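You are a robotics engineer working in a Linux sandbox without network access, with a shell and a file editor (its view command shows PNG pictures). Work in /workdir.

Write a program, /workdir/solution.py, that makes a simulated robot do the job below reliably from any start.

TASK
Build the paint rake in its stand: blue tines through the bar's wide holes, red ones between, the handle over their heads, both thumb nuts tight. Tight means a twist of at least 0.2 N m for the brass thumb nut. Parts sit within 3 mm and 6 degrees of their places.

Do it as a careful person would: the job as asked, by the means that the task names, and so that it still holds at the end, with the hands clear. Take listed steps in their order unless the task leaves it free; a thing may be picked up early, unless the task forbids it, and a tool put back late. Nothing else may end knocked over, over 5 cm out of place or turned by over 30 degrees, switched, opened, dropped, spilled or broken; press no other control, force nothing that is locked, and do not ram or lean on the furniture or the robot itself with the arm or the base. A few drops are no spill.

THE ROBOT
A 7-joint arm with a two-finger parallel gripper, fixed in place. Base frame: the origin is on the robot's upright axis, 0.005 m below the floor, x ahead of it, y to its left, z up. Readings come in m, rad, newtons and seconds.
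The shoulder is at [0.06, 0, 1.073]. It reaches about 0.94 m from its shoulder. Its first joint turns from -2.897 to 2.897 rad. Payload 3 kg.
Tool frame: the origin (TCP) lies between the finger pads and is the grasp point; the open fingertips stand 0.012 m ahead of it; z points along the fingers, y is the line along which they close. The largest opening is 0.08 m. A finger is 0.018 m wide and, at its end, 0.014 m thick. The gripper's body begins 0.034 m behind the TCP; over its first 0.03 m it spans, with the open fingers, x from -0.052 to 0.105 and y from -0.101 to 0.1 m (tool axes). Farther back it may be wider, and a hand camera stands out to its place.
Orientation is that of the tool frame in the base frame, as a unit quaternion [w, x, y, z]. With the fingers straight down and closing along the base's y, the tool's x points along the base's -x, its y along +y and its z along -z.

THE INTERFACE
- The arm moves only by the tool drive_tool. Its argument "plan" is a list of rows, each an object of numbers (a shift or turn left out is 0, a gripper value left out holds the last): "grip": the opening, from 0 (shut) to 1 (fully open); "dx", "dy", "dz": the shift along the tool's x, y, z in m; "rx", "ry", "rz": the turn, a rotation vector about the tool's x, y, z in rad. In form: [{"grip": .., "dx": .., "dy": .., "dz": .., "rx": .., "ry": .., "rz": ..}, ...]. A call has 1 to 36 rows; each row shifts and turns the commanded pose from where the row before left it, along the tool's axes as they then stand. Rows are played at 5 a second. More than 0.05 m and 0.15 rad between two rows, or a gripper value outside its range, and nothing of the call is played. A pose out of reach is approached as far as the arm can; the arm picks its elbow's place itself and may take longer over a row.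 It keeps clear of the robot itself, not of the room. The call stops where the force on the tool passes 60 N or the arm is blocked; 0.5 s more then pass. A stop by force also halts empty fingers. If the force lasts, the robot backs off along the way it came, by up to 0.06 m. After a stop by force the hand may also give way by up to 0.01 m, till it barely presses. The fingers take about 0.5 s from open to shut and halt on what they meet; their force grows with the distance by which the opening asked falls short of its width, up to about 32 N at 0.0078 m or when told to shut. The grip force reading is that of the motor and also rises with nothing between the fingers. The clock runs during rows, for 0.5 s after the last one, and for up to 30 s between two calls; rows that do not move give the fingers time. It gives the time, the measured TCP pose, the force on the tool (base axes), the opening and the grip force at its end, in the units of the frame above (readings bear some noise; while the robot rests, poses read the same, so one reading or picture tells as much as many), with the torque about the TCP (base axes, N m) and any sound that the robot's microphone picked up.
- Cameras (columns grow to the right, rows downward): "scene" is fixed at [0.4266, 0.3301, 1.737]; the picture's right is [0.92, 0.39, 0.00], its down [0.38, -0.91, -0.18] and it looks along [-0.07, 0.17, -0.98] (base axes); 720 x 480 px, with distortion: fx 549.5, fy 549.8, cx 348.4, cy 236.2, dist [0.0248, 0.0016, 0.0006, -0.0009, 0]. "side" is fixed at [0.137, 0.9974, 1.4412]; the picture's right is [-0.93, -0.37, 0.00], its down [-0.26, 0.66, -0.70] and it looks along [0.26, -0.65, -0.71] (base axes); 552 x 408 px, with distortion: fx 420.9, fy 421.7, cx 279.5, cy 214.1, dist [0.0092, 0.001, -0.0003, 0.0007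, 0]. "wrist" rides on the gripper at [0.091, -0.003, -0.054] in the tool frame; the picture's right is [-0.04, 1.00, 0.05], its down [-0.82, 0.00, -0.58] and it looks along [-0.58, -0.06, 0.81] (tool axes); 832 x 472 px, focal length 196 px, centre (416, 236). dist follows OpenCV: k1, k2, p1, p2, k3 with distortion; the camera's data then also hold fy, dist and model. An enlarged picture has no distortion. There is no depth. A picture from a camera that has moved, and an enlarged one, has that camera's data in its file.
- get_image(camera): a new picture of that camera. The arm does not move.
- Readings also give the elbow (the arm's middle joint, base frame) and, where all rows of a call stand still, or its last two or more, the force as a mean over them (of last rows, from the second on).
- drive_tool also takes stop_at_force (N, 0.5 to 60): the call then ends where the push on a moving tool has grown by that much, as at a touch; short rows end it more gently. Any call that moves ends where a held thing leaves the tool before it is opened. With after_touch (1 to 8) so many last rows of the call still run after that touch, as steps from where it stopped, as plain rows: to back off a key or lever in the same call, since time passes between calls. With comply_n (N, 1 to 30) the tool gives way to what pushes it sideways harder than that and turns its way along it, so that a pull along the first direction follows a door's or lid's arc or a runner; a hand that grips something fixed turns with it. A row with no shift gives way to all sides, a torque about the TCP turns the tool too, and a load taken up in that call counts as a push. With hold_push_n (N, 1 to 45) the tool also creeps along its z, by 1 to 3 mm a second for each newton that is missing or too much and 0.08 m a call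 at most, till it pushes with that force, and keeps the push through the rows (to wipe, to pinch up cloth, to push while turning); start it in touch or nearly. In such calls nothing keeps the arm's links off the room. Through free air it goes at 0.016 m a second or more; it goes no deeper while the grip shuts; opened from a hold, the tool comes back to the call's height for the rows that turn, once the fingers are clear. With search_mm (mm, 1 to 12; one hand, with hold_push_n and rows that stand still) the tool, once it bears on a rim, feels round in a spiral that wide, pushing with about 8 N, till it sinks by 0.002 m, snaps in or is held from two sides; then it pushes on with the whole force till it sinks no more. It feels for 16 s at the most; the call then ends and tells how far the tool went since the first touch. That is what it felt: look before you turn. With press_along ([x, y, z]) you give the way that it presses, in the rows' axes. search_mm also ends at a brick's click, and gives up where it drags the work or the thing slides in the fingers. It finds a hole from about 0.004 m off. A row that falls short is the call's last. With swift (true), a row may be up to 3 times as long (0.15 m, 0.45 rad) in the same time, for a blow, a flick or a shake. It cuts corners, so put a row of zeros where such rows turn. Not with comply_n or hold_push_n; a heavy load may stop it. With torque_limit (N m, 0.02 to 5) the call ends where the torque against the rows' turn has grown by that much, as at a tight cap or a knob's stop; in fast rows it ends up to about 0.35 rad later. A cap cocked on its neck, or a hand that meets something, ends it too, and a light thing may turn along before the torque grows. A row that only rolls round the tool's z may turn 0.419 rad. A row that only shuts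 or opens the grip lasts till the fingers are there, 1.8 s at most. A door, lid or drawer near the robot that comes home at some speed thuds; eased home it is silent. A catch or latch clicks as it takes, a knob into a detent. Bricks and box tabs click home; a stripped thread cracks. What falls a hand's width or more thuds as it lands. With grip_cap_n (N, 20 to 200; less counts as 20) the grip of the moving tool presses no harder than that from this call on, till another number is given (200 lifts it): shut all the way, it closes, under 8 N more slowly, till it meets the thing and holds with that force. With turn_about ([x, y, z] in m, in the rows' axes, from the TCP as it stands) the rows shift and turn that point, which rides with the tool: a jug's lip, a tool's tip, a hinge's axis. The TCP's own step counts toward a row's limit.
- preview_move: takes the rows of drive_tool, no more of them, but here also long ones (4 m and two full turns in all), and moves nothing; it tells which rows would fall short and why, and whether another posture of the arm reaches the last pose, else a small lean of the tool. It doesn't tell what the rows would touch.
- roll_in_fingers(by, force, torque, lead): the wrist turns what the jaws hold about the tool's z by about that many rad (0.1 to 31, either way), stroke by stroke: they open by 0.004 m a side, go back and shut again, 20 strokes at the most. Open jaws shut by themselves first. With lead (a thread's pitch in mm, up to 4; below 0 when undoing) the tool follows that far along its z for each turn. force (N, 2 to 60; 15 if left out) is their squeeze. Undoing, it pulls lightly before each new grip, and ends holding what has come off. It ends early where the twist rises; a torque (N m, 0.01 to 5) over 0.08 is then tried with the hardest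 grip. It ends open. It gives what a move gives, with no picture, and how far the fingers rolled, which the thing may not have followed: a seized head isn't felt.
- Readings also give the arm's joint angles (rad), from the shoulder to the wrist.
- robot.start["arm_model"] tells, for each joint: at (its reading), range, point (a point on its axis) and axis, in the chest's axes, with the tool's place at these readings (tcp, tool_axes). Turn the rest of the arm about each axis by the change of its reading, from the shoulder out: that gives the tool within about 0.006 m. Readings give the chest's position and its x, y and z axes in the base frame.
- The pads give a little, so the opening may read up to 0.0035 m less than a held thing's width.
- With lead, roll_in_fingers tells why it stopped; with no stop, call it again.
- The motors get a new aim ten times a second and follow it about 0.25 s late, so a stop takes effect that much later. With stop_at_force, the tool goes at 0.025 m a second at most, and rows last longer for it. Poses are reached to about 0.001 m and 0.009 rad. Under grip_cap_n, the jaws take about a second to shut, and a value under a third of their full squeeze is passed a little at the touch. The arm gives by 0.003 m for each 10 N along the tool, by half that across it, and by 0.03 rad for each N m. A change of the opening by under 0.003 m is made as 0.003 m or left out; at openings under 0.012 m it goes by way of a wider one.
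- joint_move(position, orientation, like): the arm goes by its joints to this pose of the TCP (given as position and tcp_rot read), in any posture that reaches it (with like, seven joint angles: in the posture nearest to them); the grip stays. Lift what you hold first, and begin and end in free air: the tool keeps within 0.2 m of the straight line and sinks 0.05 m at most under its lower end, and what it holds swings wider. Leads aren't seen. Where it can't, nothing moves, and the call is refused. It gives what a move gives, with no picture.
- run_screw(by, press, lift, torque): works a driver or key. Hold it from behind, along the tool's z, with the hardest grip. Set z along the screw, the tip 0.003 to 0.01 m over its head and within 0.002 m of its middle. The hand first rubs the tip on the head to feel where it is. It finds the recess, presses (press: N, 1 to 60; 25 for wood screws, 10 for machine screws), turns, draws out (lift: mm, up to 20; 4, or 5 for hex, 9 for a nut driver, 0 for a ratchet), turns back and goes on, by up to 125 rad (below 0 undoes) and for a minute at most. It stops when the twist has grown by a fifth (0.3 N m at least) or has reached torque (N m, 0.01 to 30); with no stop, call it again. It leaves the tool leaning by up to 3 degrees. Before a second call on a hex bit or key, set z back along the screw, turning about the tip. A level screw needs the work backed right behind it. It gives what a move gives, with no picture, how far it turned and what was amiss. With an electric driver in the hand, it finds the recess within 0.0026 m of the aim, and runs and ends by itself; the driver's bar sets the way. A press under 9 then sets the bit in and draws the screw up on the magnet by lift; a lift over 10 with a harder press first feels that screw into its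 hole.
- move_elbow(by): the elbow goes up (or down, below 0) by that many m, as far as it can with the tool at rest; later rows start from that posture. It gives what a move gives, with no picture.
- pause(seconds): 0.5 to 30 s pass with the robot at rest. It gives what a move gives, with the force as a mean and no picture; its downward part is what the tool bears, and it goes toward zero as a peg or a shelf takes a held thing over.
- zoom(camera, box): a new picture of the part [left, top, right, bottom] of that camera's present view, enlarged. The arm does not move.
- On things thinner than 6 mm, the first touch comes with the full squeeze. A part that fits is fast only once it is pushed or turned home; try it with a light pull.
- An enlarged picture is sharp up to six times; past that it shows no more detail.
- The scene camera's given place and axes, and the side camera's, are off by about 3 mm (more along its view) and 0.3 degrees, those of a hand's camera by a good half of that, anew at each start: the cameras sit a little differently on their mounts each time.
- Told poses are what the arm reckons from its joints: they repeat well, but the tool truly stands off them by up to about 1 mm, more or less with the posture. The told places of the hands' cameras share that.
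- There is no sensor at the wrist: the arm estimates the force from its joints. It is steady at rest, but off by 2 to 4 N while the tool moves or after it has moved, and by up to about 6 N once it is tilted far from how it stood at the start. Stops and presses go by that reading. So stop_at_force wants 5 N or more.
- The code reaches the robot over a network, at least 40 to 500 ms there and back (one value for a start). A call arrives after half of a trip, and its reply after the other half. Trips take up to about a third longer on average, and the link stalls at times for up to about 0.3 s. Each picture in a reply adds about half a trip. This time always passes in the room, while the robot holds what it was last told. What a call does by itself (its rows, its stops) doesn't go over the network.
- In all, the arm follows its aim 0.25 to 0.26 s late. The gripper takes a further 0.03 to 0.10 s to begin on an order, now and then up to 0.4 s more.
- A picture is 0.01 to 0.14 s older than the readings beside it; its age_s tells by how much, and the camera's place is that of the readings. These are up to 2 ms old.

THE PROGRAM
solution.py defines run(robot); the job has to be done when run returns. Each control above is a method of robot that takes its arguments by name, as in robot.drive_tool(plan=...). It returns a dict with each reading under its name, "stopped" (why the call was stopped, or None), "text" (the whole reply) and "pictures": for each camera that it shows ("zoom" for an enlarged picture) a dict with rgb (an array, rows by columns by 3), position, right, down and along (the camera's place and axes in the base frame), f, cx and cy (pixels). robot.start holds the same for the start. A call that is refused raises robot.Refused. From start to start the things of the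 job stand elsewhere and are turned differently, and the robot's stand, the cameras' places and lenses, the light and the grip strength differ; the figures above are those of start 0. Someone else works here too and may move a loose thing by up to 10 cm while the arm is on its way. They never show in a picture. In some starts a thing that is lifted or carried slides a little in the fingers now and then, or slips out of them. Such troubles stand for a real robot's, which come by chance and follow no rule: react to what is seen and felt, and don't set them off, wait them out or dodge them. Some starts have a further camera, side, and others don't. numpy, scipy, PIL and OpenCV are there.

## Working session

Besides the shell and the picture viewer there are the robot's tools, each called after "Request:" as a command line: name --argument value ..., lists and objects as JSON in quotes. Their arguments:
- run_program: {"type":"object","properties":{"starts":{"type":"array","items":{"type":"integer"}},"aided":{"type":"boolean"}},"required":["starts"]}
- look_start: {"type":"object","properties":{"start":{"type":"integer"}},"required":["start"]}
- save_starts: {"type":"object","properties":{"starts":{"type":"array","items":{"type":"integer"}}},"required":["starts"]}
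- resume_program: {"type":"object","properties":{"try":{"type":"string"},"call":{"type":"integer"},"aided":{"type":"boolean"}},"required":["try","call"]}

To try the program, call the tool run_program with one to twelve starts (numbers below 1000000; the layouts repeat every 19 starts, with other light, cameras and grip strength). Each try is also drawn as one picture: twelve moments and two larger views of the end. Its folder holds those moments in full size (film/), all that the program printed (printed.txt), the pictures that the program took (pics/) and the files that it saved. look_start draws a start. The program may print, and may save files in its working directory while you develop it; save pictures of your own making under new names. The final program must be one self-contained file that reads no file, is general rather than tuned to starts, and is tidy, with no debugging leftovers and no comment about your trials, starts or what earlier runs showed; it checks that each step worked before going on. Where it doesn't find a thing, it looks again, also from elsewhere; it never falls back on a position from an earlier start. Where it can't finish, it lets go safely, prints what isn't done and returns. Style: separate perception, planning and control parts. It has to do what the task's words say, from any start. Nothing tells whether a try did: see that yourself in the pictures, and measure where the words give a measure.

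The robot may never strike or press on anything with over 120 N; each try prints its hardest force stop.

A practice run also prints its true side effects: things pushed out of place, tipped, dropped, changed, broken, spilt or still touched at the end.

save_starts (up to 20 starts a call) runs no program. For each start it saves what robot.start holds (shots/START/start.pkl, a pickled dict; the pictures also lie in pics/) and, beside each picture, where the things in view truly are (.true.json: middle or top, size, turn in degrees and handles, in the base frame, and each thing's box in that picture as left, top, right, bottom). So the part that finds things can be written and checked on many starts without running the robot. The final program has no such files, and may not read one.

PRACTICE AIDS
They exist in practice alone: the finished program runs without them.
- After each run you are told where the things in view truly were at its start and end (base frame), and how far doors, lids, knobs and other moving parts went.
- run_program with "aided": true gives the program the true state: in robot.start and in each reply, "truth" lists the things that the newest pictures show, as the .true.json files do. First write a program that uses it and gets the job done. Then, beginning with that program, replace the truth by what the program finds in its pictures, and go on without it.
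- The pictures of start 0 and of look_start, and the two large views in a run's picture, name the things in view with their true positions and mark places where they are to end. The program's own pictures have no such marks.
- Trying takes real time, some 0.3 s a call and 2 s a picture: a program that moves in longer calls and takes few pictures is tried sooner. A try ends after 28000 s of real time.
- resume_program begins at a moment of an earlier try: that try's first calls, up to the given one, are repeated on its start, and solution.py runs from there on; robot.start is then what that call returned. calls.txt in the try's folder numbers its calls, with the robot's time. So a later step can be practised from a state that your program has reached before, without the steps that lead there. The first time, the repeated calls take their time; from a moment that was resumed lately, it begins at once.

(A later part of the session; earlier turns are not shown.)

Request:
run_program --starts '[196,197,198,199,200,201,202,203,204,205,206,207]'

```text
start 196: the program ran to its end; ended at 782 s after 433 calls; force stops 0; side effects: none; picture: runs/055_start196/film.png
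truly, at the start (base frame, m): grey rake stand middle [0.484, 0.583, 0.853], turned -35.0 degrees; rake bar middle [0.392, 0.496, 0.844], turned -48.0 degrees; broad blue tine middle [0.247, 0.665, 0.855], turned 100.0 degrees; fine red tine middle [0.225, 0.699, 0.855], turned -11.0 degrees; fine red tine middle [0.268, 0.63, 0.855], turned 125.0 degrees; fine red tine middle [0.285, 0.689, 0.855], turned -31.0 degrees; fine red tine middle [0.307, 0.654, 0.855], turned 56.0 degrees; broad blue tine middle [0.263, 0.723, 0.855], turned 122.0 degrees; rake handle middle [0.632, 0.295, 0.839], turned -46.0 degrees; brass thumb nut middle [0.671, 0.483, 0.825], turned -155.0 degrees; brass thumb nut middle [0.595, 0.41, 0.825], turned 134.0 degrees
truly, at the end (base frame, m): grey rake stand middle [0.483, 0.584, 0.853], turned -35.0 degrees; rake bar middle [0.484, 0.584, 0.905], turned -36.0 degrees; broad blue tine middle [0.425, 0.626, 0.876], turned 82.0 degrees; fine red tine middle [0.495, 0.576, 0.876], turned -34.0 degrees; fine red tine middle [0.448, 0.609, 0.876], turned 66.0 degrees; fine red tine middle [0.518, 0.559, 0.876], turned -17.0 degrees; fine red tine middle [0.472, 0.592, 0.876], turned 58.0 degrees; broad blue tine middle [0.542, 0.542, 0.876], turned 134.0 degrees; rake handle middle [0.484, 0.584, 0.929], turned -36.0 degrees; brass thumb nut middle [0.4, 0.643, 0.924], turned 112.0 degrees; brass thumb nut middle [0.567, 0.524, 0.923], turned -165.0 degrees; rubber dabber middle [0.568, 0.748, 0.862], turned -21.0 degrees; white-tipped stir stick middle [0.701, 0.645, 0.884], turned 125.0 degrees; teaspoon middle [0.459, 0.781, 0.829], turned -17.0 degrees; white paint cup middle [0.711, 0.631, 0.864], turned -75.0 degrees; fork middle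 [0.489, 0.809, 0.832], turned -21.0 degrees
the handle: a move was cut short (stopped in row 4: the held thing left the tool; the commanded pose is now the measured one)
The nuts held twists of 0.89 and 0.39 N m.
The rake is built and both nuts are tight.

start 197: the program ran to its end; ended at 770 s after 433 calls; force stops 0; side effects: none; picture: runs/055_start197/film.png
truly, at the start (base frame, m): grey rake stand middle [0.483, 0.457, 0.83], turned -41.0 degrees; rake bar middle [0.44, 0.333, 0.822], turned -50.0 degrees; broad blue tine middle [0.292, 0.595, 0.832], turned -162.0 degrees; fine red tine middle [0.272, 0.632, 0.832], turned -160.0 degrees; fine red tine middle [0.312, 0.558, 0.832], turned -96.0 degrees; fine red tine middle [0.332, 0.617, 0.832], turned 64.0 degrees; fine red tine middle [0.352, 0.58, 0.832], turned 41.0 degrees; broad blue tine middle [0.312, 0.654, 0.832], turned -64.0 degrees; rake handle middle [0.668, 0.153, 0.818], turned -45.0 degrees; brass thumb nut middle [0.688, 0.382, 0.804], turned -98.0 degrees; brass thumb nut middle [0.669, 0.26, 0.804], turned -107.0 degrees; tine block middle [0.312, 0.606, 0.823], turned -62.0 degrees; rubber dabber middle [0.543, 0.603, 0.84], turned -55.0 degrees
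truly, at the end (base frame, m): grey rake stand middle [0.483, 0.457, 0.83], turned -41.0 degrees; rake bar middle [0.483, 0.457, 0.88], turned -42.0 degrees; broad blue tine middle [0.429, 0.505, 0.853], turned 175.0 degrees; fine red tine middle [0.495, 0.447, 0.852], turned -91.0 degrees; fine red tine middle [0.45, 0.486, 0.853], turned -145.0 degrees; fine red tine middle [0.517, 0.428, 0.852], turned 58.0 degrees; fine red tine middle [0.473, 0.466, 0.852], turned 81.0 degrees; broad blue tine middle [0.538, 0.408, 0.852], turned -35.0 degrees; rake handle middle [0.484, 0.456, 0.903], turned -41.0 degrees; brass thumb nut middle [0.562, 0.387, 0.897], turned -165.0 degrees; brass thumb nut middle [0.405, 0.526, 0.898], turned -44.0 degrees; rubber dabber middle [0.543, 0.603, 0.84], turned -55.0 degrees; tine block middle [0.311, 0.605, 0.823], turned -61.0 degrees; teaspoon middle [0.459, 0.708, 0.808], turned -51.0 degrees; plastic paint spreader middle [0.616, 0.663, 0.805], turned -53.0 degrees; fork middle [0.504, 0.714, 0.811], turned -55.0 degrees
The nuts held twists of 0.44 and 0.42 N m.
The rake is built and both nuts are tight.

start 198: the program ran to its end; ended at 636 s after 394 calls; force stops 0; side effects: none; picture: runs/055_start198/film.png
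truly, at the start (base frame, m): grey rake stand middle [0.427, 0.474, 0.916], turned -41.0 degrees; rake bar middle [0.322, 0.437, 0.906], turned -38.0 degrees; broad blue tine middle [0.217, 0.642, 0.918], turned -174.0 degrees; fine red tine middle [0.186, 0.673, 0.918], turned -135.0 degrees; fine red tine middle [0.247, 0.611, 0.918], turned -47.0 degrees; fine red tine middle [0.251, 0.676, 0.918], turned 35.0 degrees; fine red tine middle [0.282, 0.645, 0.918], turned -119.0 degrees; broad blue tine middle [0.22, 0.707, 0.918], turned 135.0 degrees; rake handle middle [0.581, 0.17, 0.901], turned -41.0 degrees; brass thumb nut middle [0.603, 0.422, 0.886], turned -22.0 degrees; brass thumb nut middle [0.62, 0.286, 0.886], turned -39.0 degrees; tine block middle [0.234, 0.659, 0.907], turned -45.0 degrees; teaspoon middle [0.333, 0.755, 0.89], turned -33.0 degrees; rubber dabber middle [0.441, 0.684, 0.928], turned -37.0 degrees
truly, at the end (base frame, m): grey rake stand middle [0.428, 0.475, 0.916], turned -41.0 degrees; rake bar middle [0.428, 0.475, 0.972], turned -42.0 degrees; broad blue tine middle [0.371, 0.526, 0.941], turned 149.0 degrees; fine red tine middle [0.439, 0.465, 0.941], turned 173.0 degrees; fine red tine middle [0.394, 0.506, 0.941], turned -98.0 degrees; fine red tine middle [0.463, 0.444, 0.94], turned 35.0 degrees; fine red tine middle [0.416, 0.485, 0.941], turned -129.0 degrees; broad blue tine middle [0.485, 0.424, 0.94], turned 129.0 degrees; rake handle middle [0.427, 0.475, 0.997], turned -42.0 degrees; brass thumb nut middle [0.509, 0.402, 0.991], turned -76.0 degrees; brass thumb nut middle [0.346, 0.547, 0.992], turned -98.0 degrees; white-tipped stir stick middle [0.619, 0.6, 0.946], turned 143.0 degrees; rubber dabber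 middle [0.441, 0.684, 0.928], turned -37.0 degrees; white paint cup middle [0.634, 0.589, 0.926], turned -57.0 degrees; tine block middle [0.233, 0.658, 0.907], turned -44.0 degrees; teaspoon middle [0.333, 0.755, 0.89], turned -33.0 degrees
The nuts held twists of 0.36 and 0.57 N m.
The rake is built and both nuts are tight.

start 199: the program ran to its end; ended at 989 s after 534 calls; force stops 0; side effects: none; picture: runs/055_start199/film.png
truly, at the start (base frame, m): grey rake stand middle [0.376, 0.548, 0.789], turned 129.0 degrees; rake bar middle [0.214, 0.505, 0.781], turned -30.0 degrees; broad blue tine middle [0.139, 0.71, 0.791], turned -39.0 degrees; fine red tine middle [0.113, 0.745, 0.791], turned 41.0 degrees; fine red tine middle [0.165, 0.674, 0.791], turned -84.0 degrees; fine red tine middle [0.178, 0.738, 0.791], turned 155.0 degrees; fine red tine middle [0.204, 0.703, 0.791], turned -61.0 degrees; broad blue tine middle [0.152, 0.774, 0.791], turned 83.0 degrees; rake handle middle [0.591, 0.282, 0.777], turned -21.0 degrees; brass thumb nut middle [0.567, 0.419, 0.764], turned 64.0 degrees; brass thumb nut middle [0.624, 0.385, 0.764], turned 12.0 degrees
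truly, at the end (base frame, m): grey rake stand middle [0.375, 0.548, 0.789], turned 129.0 degrees; rake bar middle [0.375, 0.549, 0.836], turned -52.0 degrees; broad blue tine middle [0.327, 0.609, 0.81], turned -83.0 degrees; fine red tine middle [0.384, 0.537, 0.81], turned -10.0 degrees; fine red tine middle [0.346, 0.585, 0.81], turned -133.0 degrees; fine red tine middle [0.403, 0.513, 0.81], turned 153.0 degrees; fine red tine middle [0.365, 0.561, 0.81], turned -40.0 degrees; broad blue tine middle [0.422, 0.489, 0.81], turned 55.0 degrees; rake handle middle [0.375, 0.549, 0.858], turned -52.0 degrees; brass thumb nut middle [0.443, 0.463, 0.852], turned -2.0 degrees; brass thumb nut middle [0.306, 0.635, 0.853], turned 92.0 degrees; white-tipped stir stick middle [0.55, 0.65, 0.83], turned 146.0 degrees; white paint cup middle [0.566, 0.639, 0.809], turned -54.0 degrees; rubber dabber middle [0.378, 0.761, 0.798], turned -41.0 degrees; plastic paint spreader middle [0.43, 0.832, 0.764], turned -39.0 degrees; tine block middle [0.158, 0.725, 0.782], turned -54.0 degrees
The nuts held twists of 0.39 and 0.44 N m.
The rake is built and both nuts are tight.

start 200: the program ran to its end; ended at 701 s after 413 calls; force stops 0; side effects: none; picture: runs/055_start200/film.png
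truly, at the start (base frame, m): grey rake stand middle [0.417, 0.479, 0.913], turned -38.0 degrees; rake bar middle [0.374, 0.355, 0.904], turned -30.0 degrees; broad blue tine middle [0.145, 0.556, 0.915], turned -172.0 degrees; fine red tine middle [0.102, 0.556, 0.915], turned 48.0 degrees; fine red tine middle [0.189, 0.556, 0.915], turned -104.0 degrees; fine red tine middle [0.146, 0.604, 0.915], turned 140.0 degrees; fine red tine middle [0.19, 0.604, 0.915], turned 114.0 degrees; broad blue tine middle [0.102, 0.604, 0.915], turned 4.0 degrees; rake handle middle [0.639, 0.229, 0.9], turned -31.0 degrees; brass thumb nut middle [0.577, 0.402, 0.886], turned -42.0 degrees; brass thumb nut middle [0.651, 0.385, 0.886], turned 38.0 degrees; tine block middle [0.146, 0.58, 0.905], turned 0.0 degrees
truly, at the end (base frame, m): grey rake stand middle [0.417, 0.479, 0.913], turned -38.0 degrees; rake bar middle [0.417, 0.479, 0.964], turned -38.0 degrees; broad blue tine middle [0.357, 0.526, 0.935], turned -162.0 degrees; fine red tine middle [0.381, 0.507, 0.935], turned 65.0 degrees; fine red tine middle [0.405, 0.488, 0.935], turned -92.0 degrees; fine red tine middle [0.43, 0.469, 0.935], turned 131.0 degrees; fine red tine middle [0.454, 0.45, 0.935], turned 109.0 degrees; broad blue tine middle [0.478, 0.431, 0.935], turned 3.0 degrees; rake handle middle [0.418, 0.478, 0.987], turned -38.0 degrees; brass thumb nut middle [0.331, 0.547, 0.982], turned -74.0 degrees; brass thumb nut middle [0.504, 0.411, 0.982], turned -91.0 degrees; rubber dabber middle [0.407, 0.68, 0.926], turned -46.0 degrees; white-tipped stir stick middle [0.671, 0.519, 0.947], turned -147.0 degrees; white paint cup middle [0.687, 0.528, 0.927], turned 13.0 degrees; plastic paint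 spreader middle [0.472, 0.752, 0.887], turned -44.0 degrees; fork middle [0.344, 0.792, 0.893], turned -46.0 degrees
The nuts held twists of 0.42 and 0.41 N m.
The rake is built and both nuts are tight.

start 201: the program ran to its end; ended at 717 s after 460 calls; force stops 0; side effects: none; picture: runs/055_start201/film.png
truly, at the start (base frame, m): grey rake stand middle [0.547, 0.351, 0.83], turned -42.0 degrees; rake bar middle [0.393, 0.306, 0.822], turned -62.0 degrees; broad blue tine middle [0.304, 0.491, 0.831], turned 0.0 degrees; fine red tine middle [0.283, 0.524, 0.831], turned -3.0 degrees; fine red tine middle [0.324, 0.457, 0.831], turned 19.0 degrees; fine red tine middle [0.34, 0.513, 0.831], turned 23.0 degrees; fine red tine middle [0.361, 0.48, 0.831], turned 1.0 degrees; broad blue tine middle [0.32, 0.547, 0.831], turned -8.0 degrees; rake handle middle [0.593, 0.081, 0.818], turned -44.0 degrees; brass thumb nut middle [0.497, 0.248, 0.806], turned -47.0 degrees; brass thumb nut middle [0.623, 0.151, 0.806], turned -79.0 degrees; white-tipped stir stick middle [0.757, 0.299, 0.86], turned 149.0 degrees; white paint cup middle [0.771, 0.29, 0.842], turned -51.0 degrees; rubber dabber middle [0.539, 0.526, 0.842], turned -97.0 degrees; tall clear cup middle [0.753, 0.395, 0.857], turned -113.0 degrees; tine block middle [0.322, 0.502, 0.823], turned -58.0 degrees
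truly, at the end (base frame, m): grey rake stand middle [0.547, 0.351, 0.83], turned -42.0 degrees; rake bar middle [0.547, 0.35, 0.874], turned -43.0 degrees; broad blue tine middle [0.496, 0.397, 0.849], turned -21.0 degrees; fine red tine middle [0.558, 0.341, 0.849], turned -47.0 degrees; fine red tine middle [0.517, 0.379, 0.849], turned -22.0 degrees; fine red tine middle [0.578, 0.323, 0.849], turned 23.0 degrees; fine red tine middle [0.537, 0.36, 0.849], turned 13.0 degrees; broad blue tine middle [0.599, 0.304, 0.849], turned -11.0 degrees; rake handle middle [0.548, 0.351, 0.895], turned -43.0 degrees; brass thumb nut middle [0.62, 0.283, 0.89], turned 145.0 degrees; brass thumb nut middle [0.475, 0.417, 0.89], turned -8.0 degrees; tall clear cup middle [0.753, 0.395, 0.857], turned -113.0 degrees; rubber dabber middle [0.539, 0.526, 0.842], turned -97.0 degrees; white-tipped stir stick middle [0.757, 0.299, 0.86], turned 149.0 degrees; plastic paint spreader middle [0.616, 0.522, 0.807], turned -95.0 degrees; white paint cup middle [0.771, 0.29, 0.842], turned -51.0 degrees
the bar in the stand: a move was cut short (stopped in row 4: the held thing left the tool; the commanded pose is now the measured one)
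The nuts held twists of 0.72 and 0.34 N m.
The rake is built and both nuts are tight.

start 202: the program ran to its end; ended at 836 s after 533 calls; force stops 0; side effects: none; picture: runs/055_start202/film.png
truly, at the start (base frame, m): grey rake stand middle [0.499, 0.602, 0.817], turned -39.0 degrees; rake bar middle [0.484, 0.467, 0.809], turned -27.0 degrees; broad blue tine middle [0.277, 0.674, 0.819], turned -31.0 degrees; fine red tine middle [0.258, 0.705, 0.819], turned -27.0 degrees; fine red tine middle [0.296, 0.643, 0.819], turned 165.0 degrees; fine red tine middle [0.311, 0.695, 0.819], turned -171.0 degrees; fine red tine middle [0.33, 0.664, 0.819], turned -67.0 degrees; broad blue tine middle [0.292, 0.726, 0.819], turned 43.0 degrees; rake handle middle [0.729, 0.353, 0.805], turned -52.0 degrees; brass thumb nut middle [0.712, 0.529, 0.791], turned 7.0 degrees; brass thumb nut middle [0.789, 0.477, 0.791], turned -46.0 degrees; tine block middle [0.294, 0.684, 0.81], turned -58.0 degrees
truly, at the end (base frame, m): grey rake stand middle [0.5, 0.602, 0.817], turned -39.0 degrees; rake bar middle [0.501, 0.601, 0.866], turned -39.0 degrees; broad blue tine middle [0.452, 0.641, 0.839], turned -50.0 degrees; fine red tine middle [0.511, 0.593, 0.839], turned -77.0 degrees; fine red tine middle [0.471, 0.625, 0.839], turned 107.0 degrees; fine red tine middle [0.53, 0.577, 0.839], turned -164.0 degrees; fine red tine middle [0.491, 0.609, 0.839], turned -54.0 degrees; broad blue tine middle [0.551, 0.561, 0.839], turned 40.0 degrees; rake handle middle [0.501, 0.601, 0.888], turned -39.0 degrees; brass thumb nut middle [0.571, 0.544, 0.883], turned 97.0 degrees; brass thumb nut middle [0.43, 0.658, 0.884], turned -165.0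 degrees; rubber dabber middle [0.503, 0.812, 0.824], turned -34.0 degrees; white-tipped stir stick middle [0.756, 0.709, 0.844], turned 131.0 degrees; tine block middle [0.294, 0.685, 0.81], turned -58.0 degrees; white paint cup middle [0.767, 0.697, 0.827], turned -68.0 degrees; teaspoon middle [0.398, 0.873, 0.796], turned -30.0 degrees
the handle: the part does not lie as it was seen
The nuts held twists of 0.58 and 0.50 N m.
The rake is built and both nuts are tight.

start 203: the program ran to its end; ended at 671 s after 448 calls; force stops 0; side effects: none; picture: runs/055_start203/film.png
truly, at the start (base frame, m): grey rake stand middle [0.345, 0.649, 0.716], turned -45.0 degrees; rake bar middle [0.278, 0.558, 0.709], turned -27.0 degrees; broad blue tine middle [0.123, 0.717, 0.717], turned -37.0 degrees; fine red tine middle [0.097, 0.742, 0.717], turned 85.0 degrees; fine red tine middle [0.148, 0.691, 0.717], turned -116.0 degrees; fine red tine middle [0.151, 0.745, 0.717], turned -32.0 degrees; fine red tine middle [0.176, 0.72, 0.717], turned 80.0 degrees; broad blue tine middle [0.125, 0.771, 0.717], turned -173.0 degrees; rake handle middle [0.498, 0.458, 0.705], turned -31.0 degrees; brass thumb nut middle [0.533, 0.601, 0.695], turned -49.0 degrees; brass thumb nut middle [0.481, 0.554, 0.695], turned -84.0 degrees
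truly, at the end (base frame, m): grey rake stand middle [0.346, 0.649, 0.716], turned -45.0 degrees; rake bar middle [0.346, 0.648, 0.755], turned -46.0 degrees; broad blue tine middle [0.302, 0.694, 0.733], turned -35.0 degrees; fine red tine middle [0.354, 0.64, 0.733], turned 12.0 degrees; fine red tine middle [0.32, 0.676, 0.733], turned -79.0 degrees; fine red tine middle [0.372, 0.622, 0.733], turned -33.0 degrees; fine red tine middle [0.337, 0.657, 0.733], turned 76.0 degrees; broad blue tine middle [0.39, 0.603, 0.733], turned -172.0 degrees; rake handle middle [0.347, 0.648, 0.774], turned -46.0 degrees; brass thumb nut middle [0.283, 0.713, 0.77], turned 22.0 degrees; brass thumb nut middle [0.409, 0.584, 0.769], turned -167.0 degrees; white-tipped stir stick middle [0.519, 0.759, 0.756], turned -167.0 degrees; white paint cup middle [0.536, 0.763, 0.736], turned -7.0 degrees; rubber dabber middle [0.355, 0.861, 0.728], turned -33.0 degrees; tine block middle [0.137, 0.731, 0.71], turned -45.0 degrees; teaspoon middle [0.252, 0.919, 0.698], turned -29.0 degrees
The nuts held twists of 0.46 and 0.39 N m.
The rake is built and both nuts are tight.

start 204: the program ran to its end; ended at 743 s after 470 calls; force stops 0; side effects: none; picture: runs/055_start204/film.png
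truly, at the start (base frame, m): grey rake stand middle [0.701, 0.316, 0.951], turned -68.0 degrees; rake bar middle [0.581, 0.252, 0.942], turned -55.0 degrees; broad blue tine middle [0.55, 0.512, 0.953], turned -175.0 degrees; fine red tine middle [0.517, 0.538, 0.953], turned 109.0 degrees; fine red tine middle [0.582, 0.485, 0.953], turned 106.0 degrees; fine red tine middle [0.578, 0.547, 0.953], turned -74.0 degrees; fine red tine middle [0.611, 0.521, 0.953], turned 66.0 degrees; broad blue tine middle [0.546, 0.573, 0.953], turned 105.0 degrees; rake handle middle [0.82, 0.001, 0.937], turned -38.0 degrees; brass thumb nut middle [0.847, 0.187, 0.921], turned -44.0 degrees; brass thumb nut middle [0.891, 0.118, 0.921], turned -75.0 degrees
truly, at the end (base frame, m): grey rake stand middle [0.701, 0.316, 0.951], turned -68.0 degrees; rake bar middle [0.701, 0.315, 1.007], turned -68.0 degrees; broad blue tine middle [0.674, 0.383, 0.976], turned -168.0 degrees; fine red tine middle [0.685, 0.355, 0.976], turned 145.0 degrees; fine red tine middle [0.696, 0.329, 0.976], turned 135.0 degrees; fine red tine middle [0.706, 0.301, 0.976], turned -76.0 degrees; fine red tine middle [0.717, 0.274, 0.976], turned 84.0 degrees; broad blue tine middle [0.728, 0.247, 0.976], turned 102.0 degrees; rake handle middle [0.702, 0.315, 1.033], turned 112.0 degrees; brass thumb nut middle [0.662, 0.411, 1.027], turned 180.0 degrees; brass thumb nut middle [0.74, 0.219, 1.027], turned 4.0 degrees; white-tipped stir stick middle [0.921, 0.353, 0.99], turned 166.0 degrees; rubber dabber middle [0.805, 0.485, 0.96], turned -49.0 degrees; white paint cup middle [0.94, 0.348, 0.967], turned -34.0 degrees; teaspoon middle [0.709, 0.583, 0.926], turned -45.0 degrees; tine block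 middle [0.564, 0.529, 0.943], turned -39.0 degrees
The nuts held twists of 0.40 and 0.40 N m.
The rake is built and both nuts are tight.

start 205: the program ran to its end; ended at 1014 s after 535 calls; force stops 0; side effects: none; picture: runs/055_start205/film.png
truly, at the start (base frame, m): grey rake stand middle [0.6, 0.527, 0.749], turned -14.0 degrees; rake bar middle [0.446, 0.485, 0.741], turned -33.0 degrees; broad blue tine middle [0.38, 0.667, 0.751], turned 47.0 degrees; fine red tine middle [0.351, 0.695, 0.751], turned 27.0 degrees; fine red tine middle [0.409, 0.638, 0.751], turned -63.0 degrees; fine red tine middle [0.411, 0.698, 0.751], turned -59.0 degrees; fine red tine middle [0.44, 0.67, 0.751], turned 15.0 degrees; broad blue tine middle [0.382, 0.727, 0.751], turned -121.0 degrees; rake handle middle [0.731, 0.285, 0.738], turned -29.0 degrees; brass thumb nut middle [0.794, 0.453, 0.725], turned -9.0 degrees; brass thumb nut middle [0.826, 0.403, 0.725], turned -177.0 degrees
truly, at the end (base frame, m): grey rake stand middle [0.591, 0.516, 0.749], turned -15.0 degrees; rake bar middle [0.591, 0.516, 0.793], turned -16.0 degrees; broad blue tine middle [0.523, 0.535, 0.769], turned 42.0 degrees; fine red tine middle [0.578, 0.52, 0.769], turned -4.0 degrees; fine red tine middle [0.55, 0.528, 0.769], turned -94.0 degrees; fine red tine middle [0.632, 0.504, 0.768], turned -50.0 degrees; fine red tine middle [0.605, 0.512, 0.769], turned 24.0 degrees; broad blue tine middle [0.66, 0.497, 0.768], turned -112.0 degrees; rake handle middle [0.592, 0.517, 0.813], turned -16.0 degrees; brass thumb nut middle [0.689, 0.488, 0.809], turned -103.0 degrees; brass thumb nut middle [0.494, 0.543, 0.809], turned -172.0 degrees;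 white-tipped stir stick middle [0.765, 0.594, 0.784], turned 156.0 degrees; rubber dabber middle [0.545, 0.664, 0.757], turned -73.0 degrees; white paint cup middle [0.78, 0.587, 0.765], turned -43.0 degrees; plastic paint spreader middle [0.628, 0.696, 0.726], turned -71.0 degrees; fork middle [0.544, 0.773, 0.731], turned -73.0 degrees
the bar in the stand: a move was cut short (None)
the bar in the stand: a move was cut short (stopped in row 3: the held thing left the tool; the commanded pose is now the measured one)
The nuts held twists of 0.41 and 0.36 N m.
The rake is built and both nuts are tight.

start 206: the program ran to its end; ended at 756 s after 467 calls; force stops 0; side effects: none; picture: runs/055_start206/film.png
truly, at the start (base frame, m): grey rake stand middle [0.594, 0.247, 0.817], turned -66.0 degrees; rake bar middle [0.485, 0.236, 0.809], turned -63.0 degrees; broad blue tine middle [0.458, 0.507, 0.819], turned -70.0 degrees; fine red tine middle [0.432, 0.538, 0.819], turned 46.0 degrees; fine red tine middle [0.485, 0.475, 0.819], turned 20.0 degrees; fine red tine middle [0.493, 0.536, 0.819], turned -177.0 degrees; fine red tine middle [0.52, 0.504, 0.819], turned -43.0 degrees; broad blue tine middle [0.466, 0.567, 0.819], turned 139.0 degrees; rake handle middle [0.648, 0.008, 0.805], turned -55.0 degrees; brass thumb nut middle [0.74, 0.114, 0.792], turned -24.0 degrees; brass thumb nut middle [0.712, 0.212, 0.792], turned -66.0 degrees
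truly, at the end (base frame, m): grey rake stand middle [0.594, 0.248, 0.817], turned -66.0 degrees; rake bar middle [0.594, 0.248, 0.864], turned -66.0 degrees; broad blue tine middle [0.565, 0.314, 0.838], turned -51.0 degrees; fine red tine middle [0.588, 0.261, 0.838], turned 81.0 degrees; fine red tine middle [0.577, 0.288, 0.838], turned 61.0 degrees; fine red tine middle [0.612, 0.208, 0.838], turned -177.0 degrees; fine red tine middle [0.6, 0.234, 0.838], turned -14.0 degrees; broad blue tine middle [0.623, 0.182, 0.838], turned 139.0 degrees; rake handle middle [0.595, 0.248, 0.886], turned -66.0 degrees; brass thumb nut middle [0.636, 0.154, 0.881], turned -100.0 degrees; brass thumb nut middle [0.552, 0.342, 0.882], turned -41.0 degrees; white-tipped stir stick middle [0.833, 0.349, 0.852], turned 97.0 degrees; white paint cup middle [0.835, 0.332, 0.832], turned -103.0 degrees; rubber dabber middle [0.716, 0.478, 0.829], turned -42.0 degrees; tine block middle [0.476, 0.522, 0.81], turned -50.0 degrees; teaspoon middle [0.612, 0.562, 0.796], turned -38.0 degrees
The nuts held twists of 0.34 and 0.35 N m.
The rake is built and both nuts are tight.

start 207: the program ran to its end; ended at 848 s after 435 calls; force stops 0; side effects: none; picture: runs/055_start207/film.png
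truly, at the start (base frame, m): grey rake stand middle [0.572, 0.514, 0.829], turned -36.0 degrees; rake bar middle [0.39, 0.499, 0.821], turned -43.0 degrees; broad blue tine middle [0.344, 0.657, 0.831], turned 156.0 degrees; fine red tine middle [0.319, 0.69, 0.831], turned -171.0 degrees; fine red tine middle [0.368, 0.623, 0.831], turned -139.0 degrees; fine red tine middle [0.381, 0.684, 0.831], turned 129.0 degrees; fine red tine middle [0.405, 0.65, 0.831], turned -137.0 degrees; broad blue tine middle [0.356, 0.717, 0.831], turned -30.0 degrees; rake handle middle [0.69, 0.227, 0.817], turned -30.0 degrees; brass thumb nut middle [0.733, 0.382, 0.803], turned 108.0 degrees; brass thumb nut middle [0.685, 0.354, 0.803], turned -67.0 degrees
truly, at the end (base frame, m): grey rake stand middle [0.572, 0.514, 0.829], turned -36.0 degrees; rake bar middle [0.572, 0.513, 0.877], turned -37.0 degrees; broad blue tine middle [0.514, 0.556, 0.85], turned 132.0 degrees; fine red tine middle [0.584, 0.505, 0.85], turned 155.0 degrees; fine red tine middle [0.537, 0.54, 0.85], turned 178.0 degrees; fine red tine middle [0.607, 0.487, 0.85], turned 131.0 degrees; fine red tine middle [0.561, 0.522, 0.85], turned -106.0 degrees; broad blue tine middle [0.631, 0.47, 0.85], turned -25.0 degrees; rake handle middle [0.572, 0.513, 0.899], turned -36.0 degrees; brass thumb nut middle [0.489, 0.575, 0.895], turned -70.0 degrees; brass thumb nut middle [0.656, 0.451, 0.894], turned 16.0 degrees; white-tipped stir stick middle [0.719, 0.559, 0.865], turned 157.0 degrees; white paint cup middle [0.736, 0.552, 0.844], turned -43.0 degrees; rubber dabber middle [0.573, 0.662, 0.836], turned -49.0 degrees; plastic paint spreader middle [0.64, 0.728, 0.804], turned -47.0 degrees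; tall clear cup middle [0.826, 0.63, 0.855], turned -99.0 degrees
The nuts held twists of 0.68 and 0.43 N m.
The rake is built and both nuts are tight.
```

```bash
cd /workdir && cmp solution.py dev/final_055.py && echo same && python3 -m py_compile solution.py && wc -l solution.py && ls && ls -d */*055* 2>/dev/null | head -30
```

```text
same
2216 solution.py
__pycache__
build.sh
dev
dump.py
dump.txt
lg.sh
mont.py
pics
resume.py
runs
shots
show.py
solution.py
src
start0
v
dev/final_055.py
runs/055_start196
runs/055_start197
runs/055_start198
runs/055_start199
runs/055_start200
runs/055_start201
runs/055_start202
runs/055_start203
runs/055_start204
runs/055_start205
runs/055_start206
runs/055_start207
```

```bash
cd /workdir && ls runs/055_start196 runs/055_start196/film; for d in runs/055_start*; do echo "== $d"; cat $d/printed.txt | cut -c1-200 | head -30; done
```

```text
runs/055_start196:
calls.txt
film
film.png
pics
printed.txt
solution.py

runs/055_start196/film:
00_0s.png
01_38s.png
02_64s.png
03_102s.png
04_149s.png
05_188s.png
06_263s.png
07_329s.png
08_457s.png
09_625s.png
10_693s.png
11_782s.png
== runs/055_start196
the handle: a move was cut short (stopped in row 4: the held thing left the tool; the commanded pose is now the measured one)
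The nuts held twists of 0.89 and 0.39 N m.
The rake is built and both nuts are tight.
== runs/055_start197
The nuts held twists of 0.44 and 0.42 N m.
The rake is built and both nuts are tight.
== runs/055_start198
The nuts held twists of 0.36 and 0.57 N m.
The rake is built and both nuts are tight.
== runs/055_start199
The nuts held twists of 0.39 and 0.44 N m.
The rake is built and both nuts are tight.
== runs/055_start200
The nuts held twists of 0.42 and 0.41 N m.
The rake is built and both nuts are tight.
== runs/055_start201
the bar in the stand: a move was cut short (stopped in row 4: the held thing left the tool; the commanded pose is now the measured one)
The nuts held twists of 0.72 and 0.34 N m.
The rake is built and both nuts are tight.
== runs/055_start202
the handle: the part does not lie as it was seen
The nuts held twists of 0.58 and 0.50 N m.
The rake is built and both nuts are tight.
== runs/055_start203
The nuts held twists of 0.46 and 0.39 N m.
The rake is built and both nuts are tight.
== runs/055_start204
The nuts held twists of 0.40 and 0.40 N m.
The rake is built and both nuts are tight.
== runs/055_start205
the bar in the stand: a move was cut short (None)
the bar in the stand: a move was cut short (stopped in row 3: the held thing left the tool; the commanded pose is now the measured one)
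The nuts held twists of 0.41 and 0.36 N m.
The rake is built and both nuts are tight.
== runs/055_start206
The nuts held twists of 0.34 and 0.35 N m.
The rake is built and both nuts are tight.
== runs/055_start207
The nuts held twists of 0.68 and 0.43 N m.
The rake is built and both nuts are tight.
```

```bash
cd /workdir && for d in runs/055_start*; do cmp $d/solution.py solution.py || echo diff $d; done; python3 -c "
from PIL import Image
import glob
for f in sorted(glob.glob('runs/055_start196/film/*.png'))[-1:]+['runs/055_start196/film.png']:
    print(f, Image.open(f).size)
"
```

```text
runs/055_start196/film/11_782s.png (640, 400)
runs/055_start196/film.png (1280, 1000)
```

View /workdir/runs/055_start205/film.png

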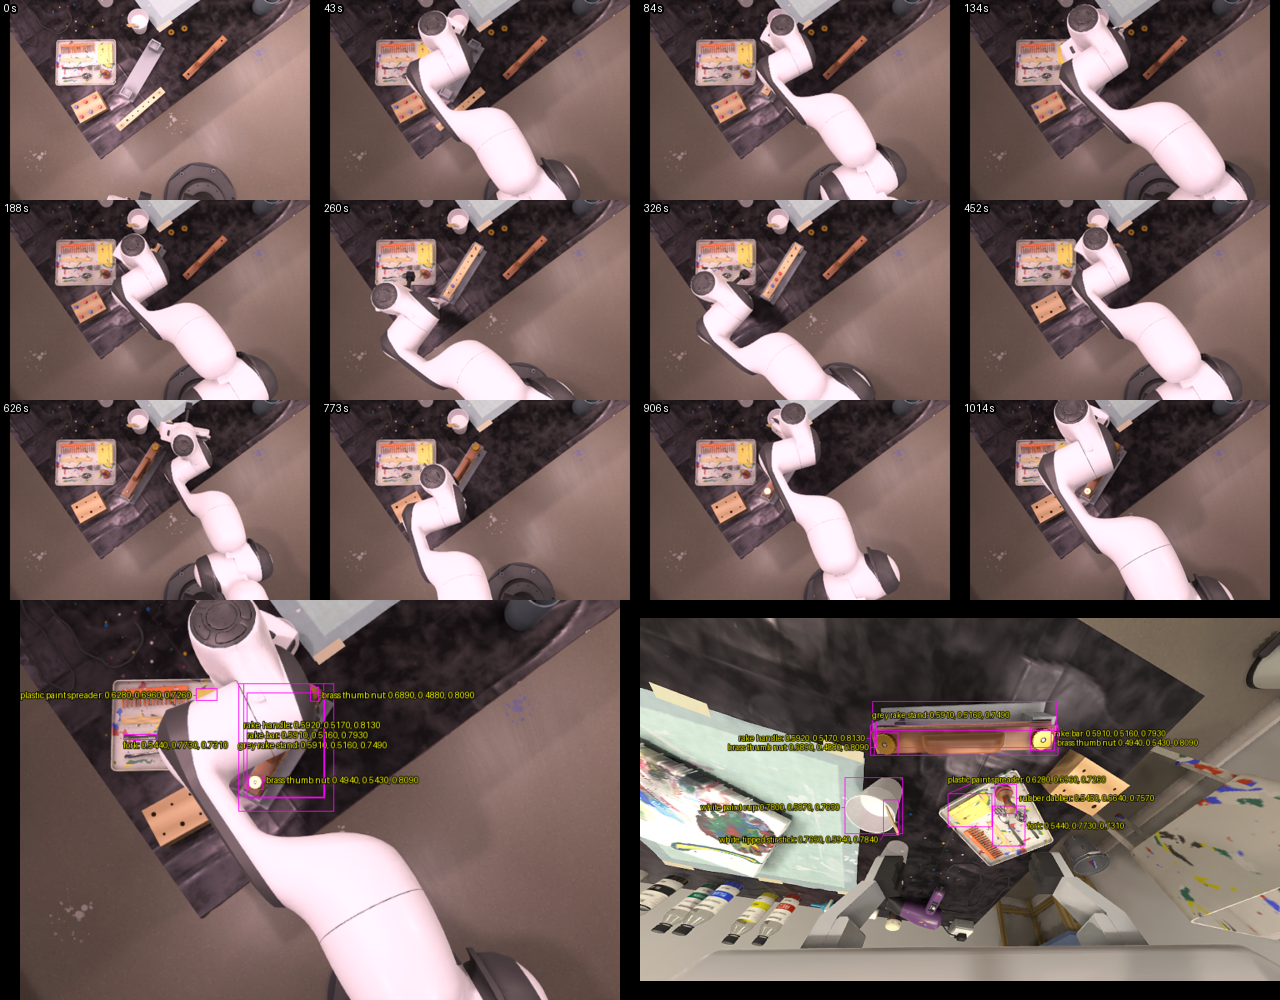

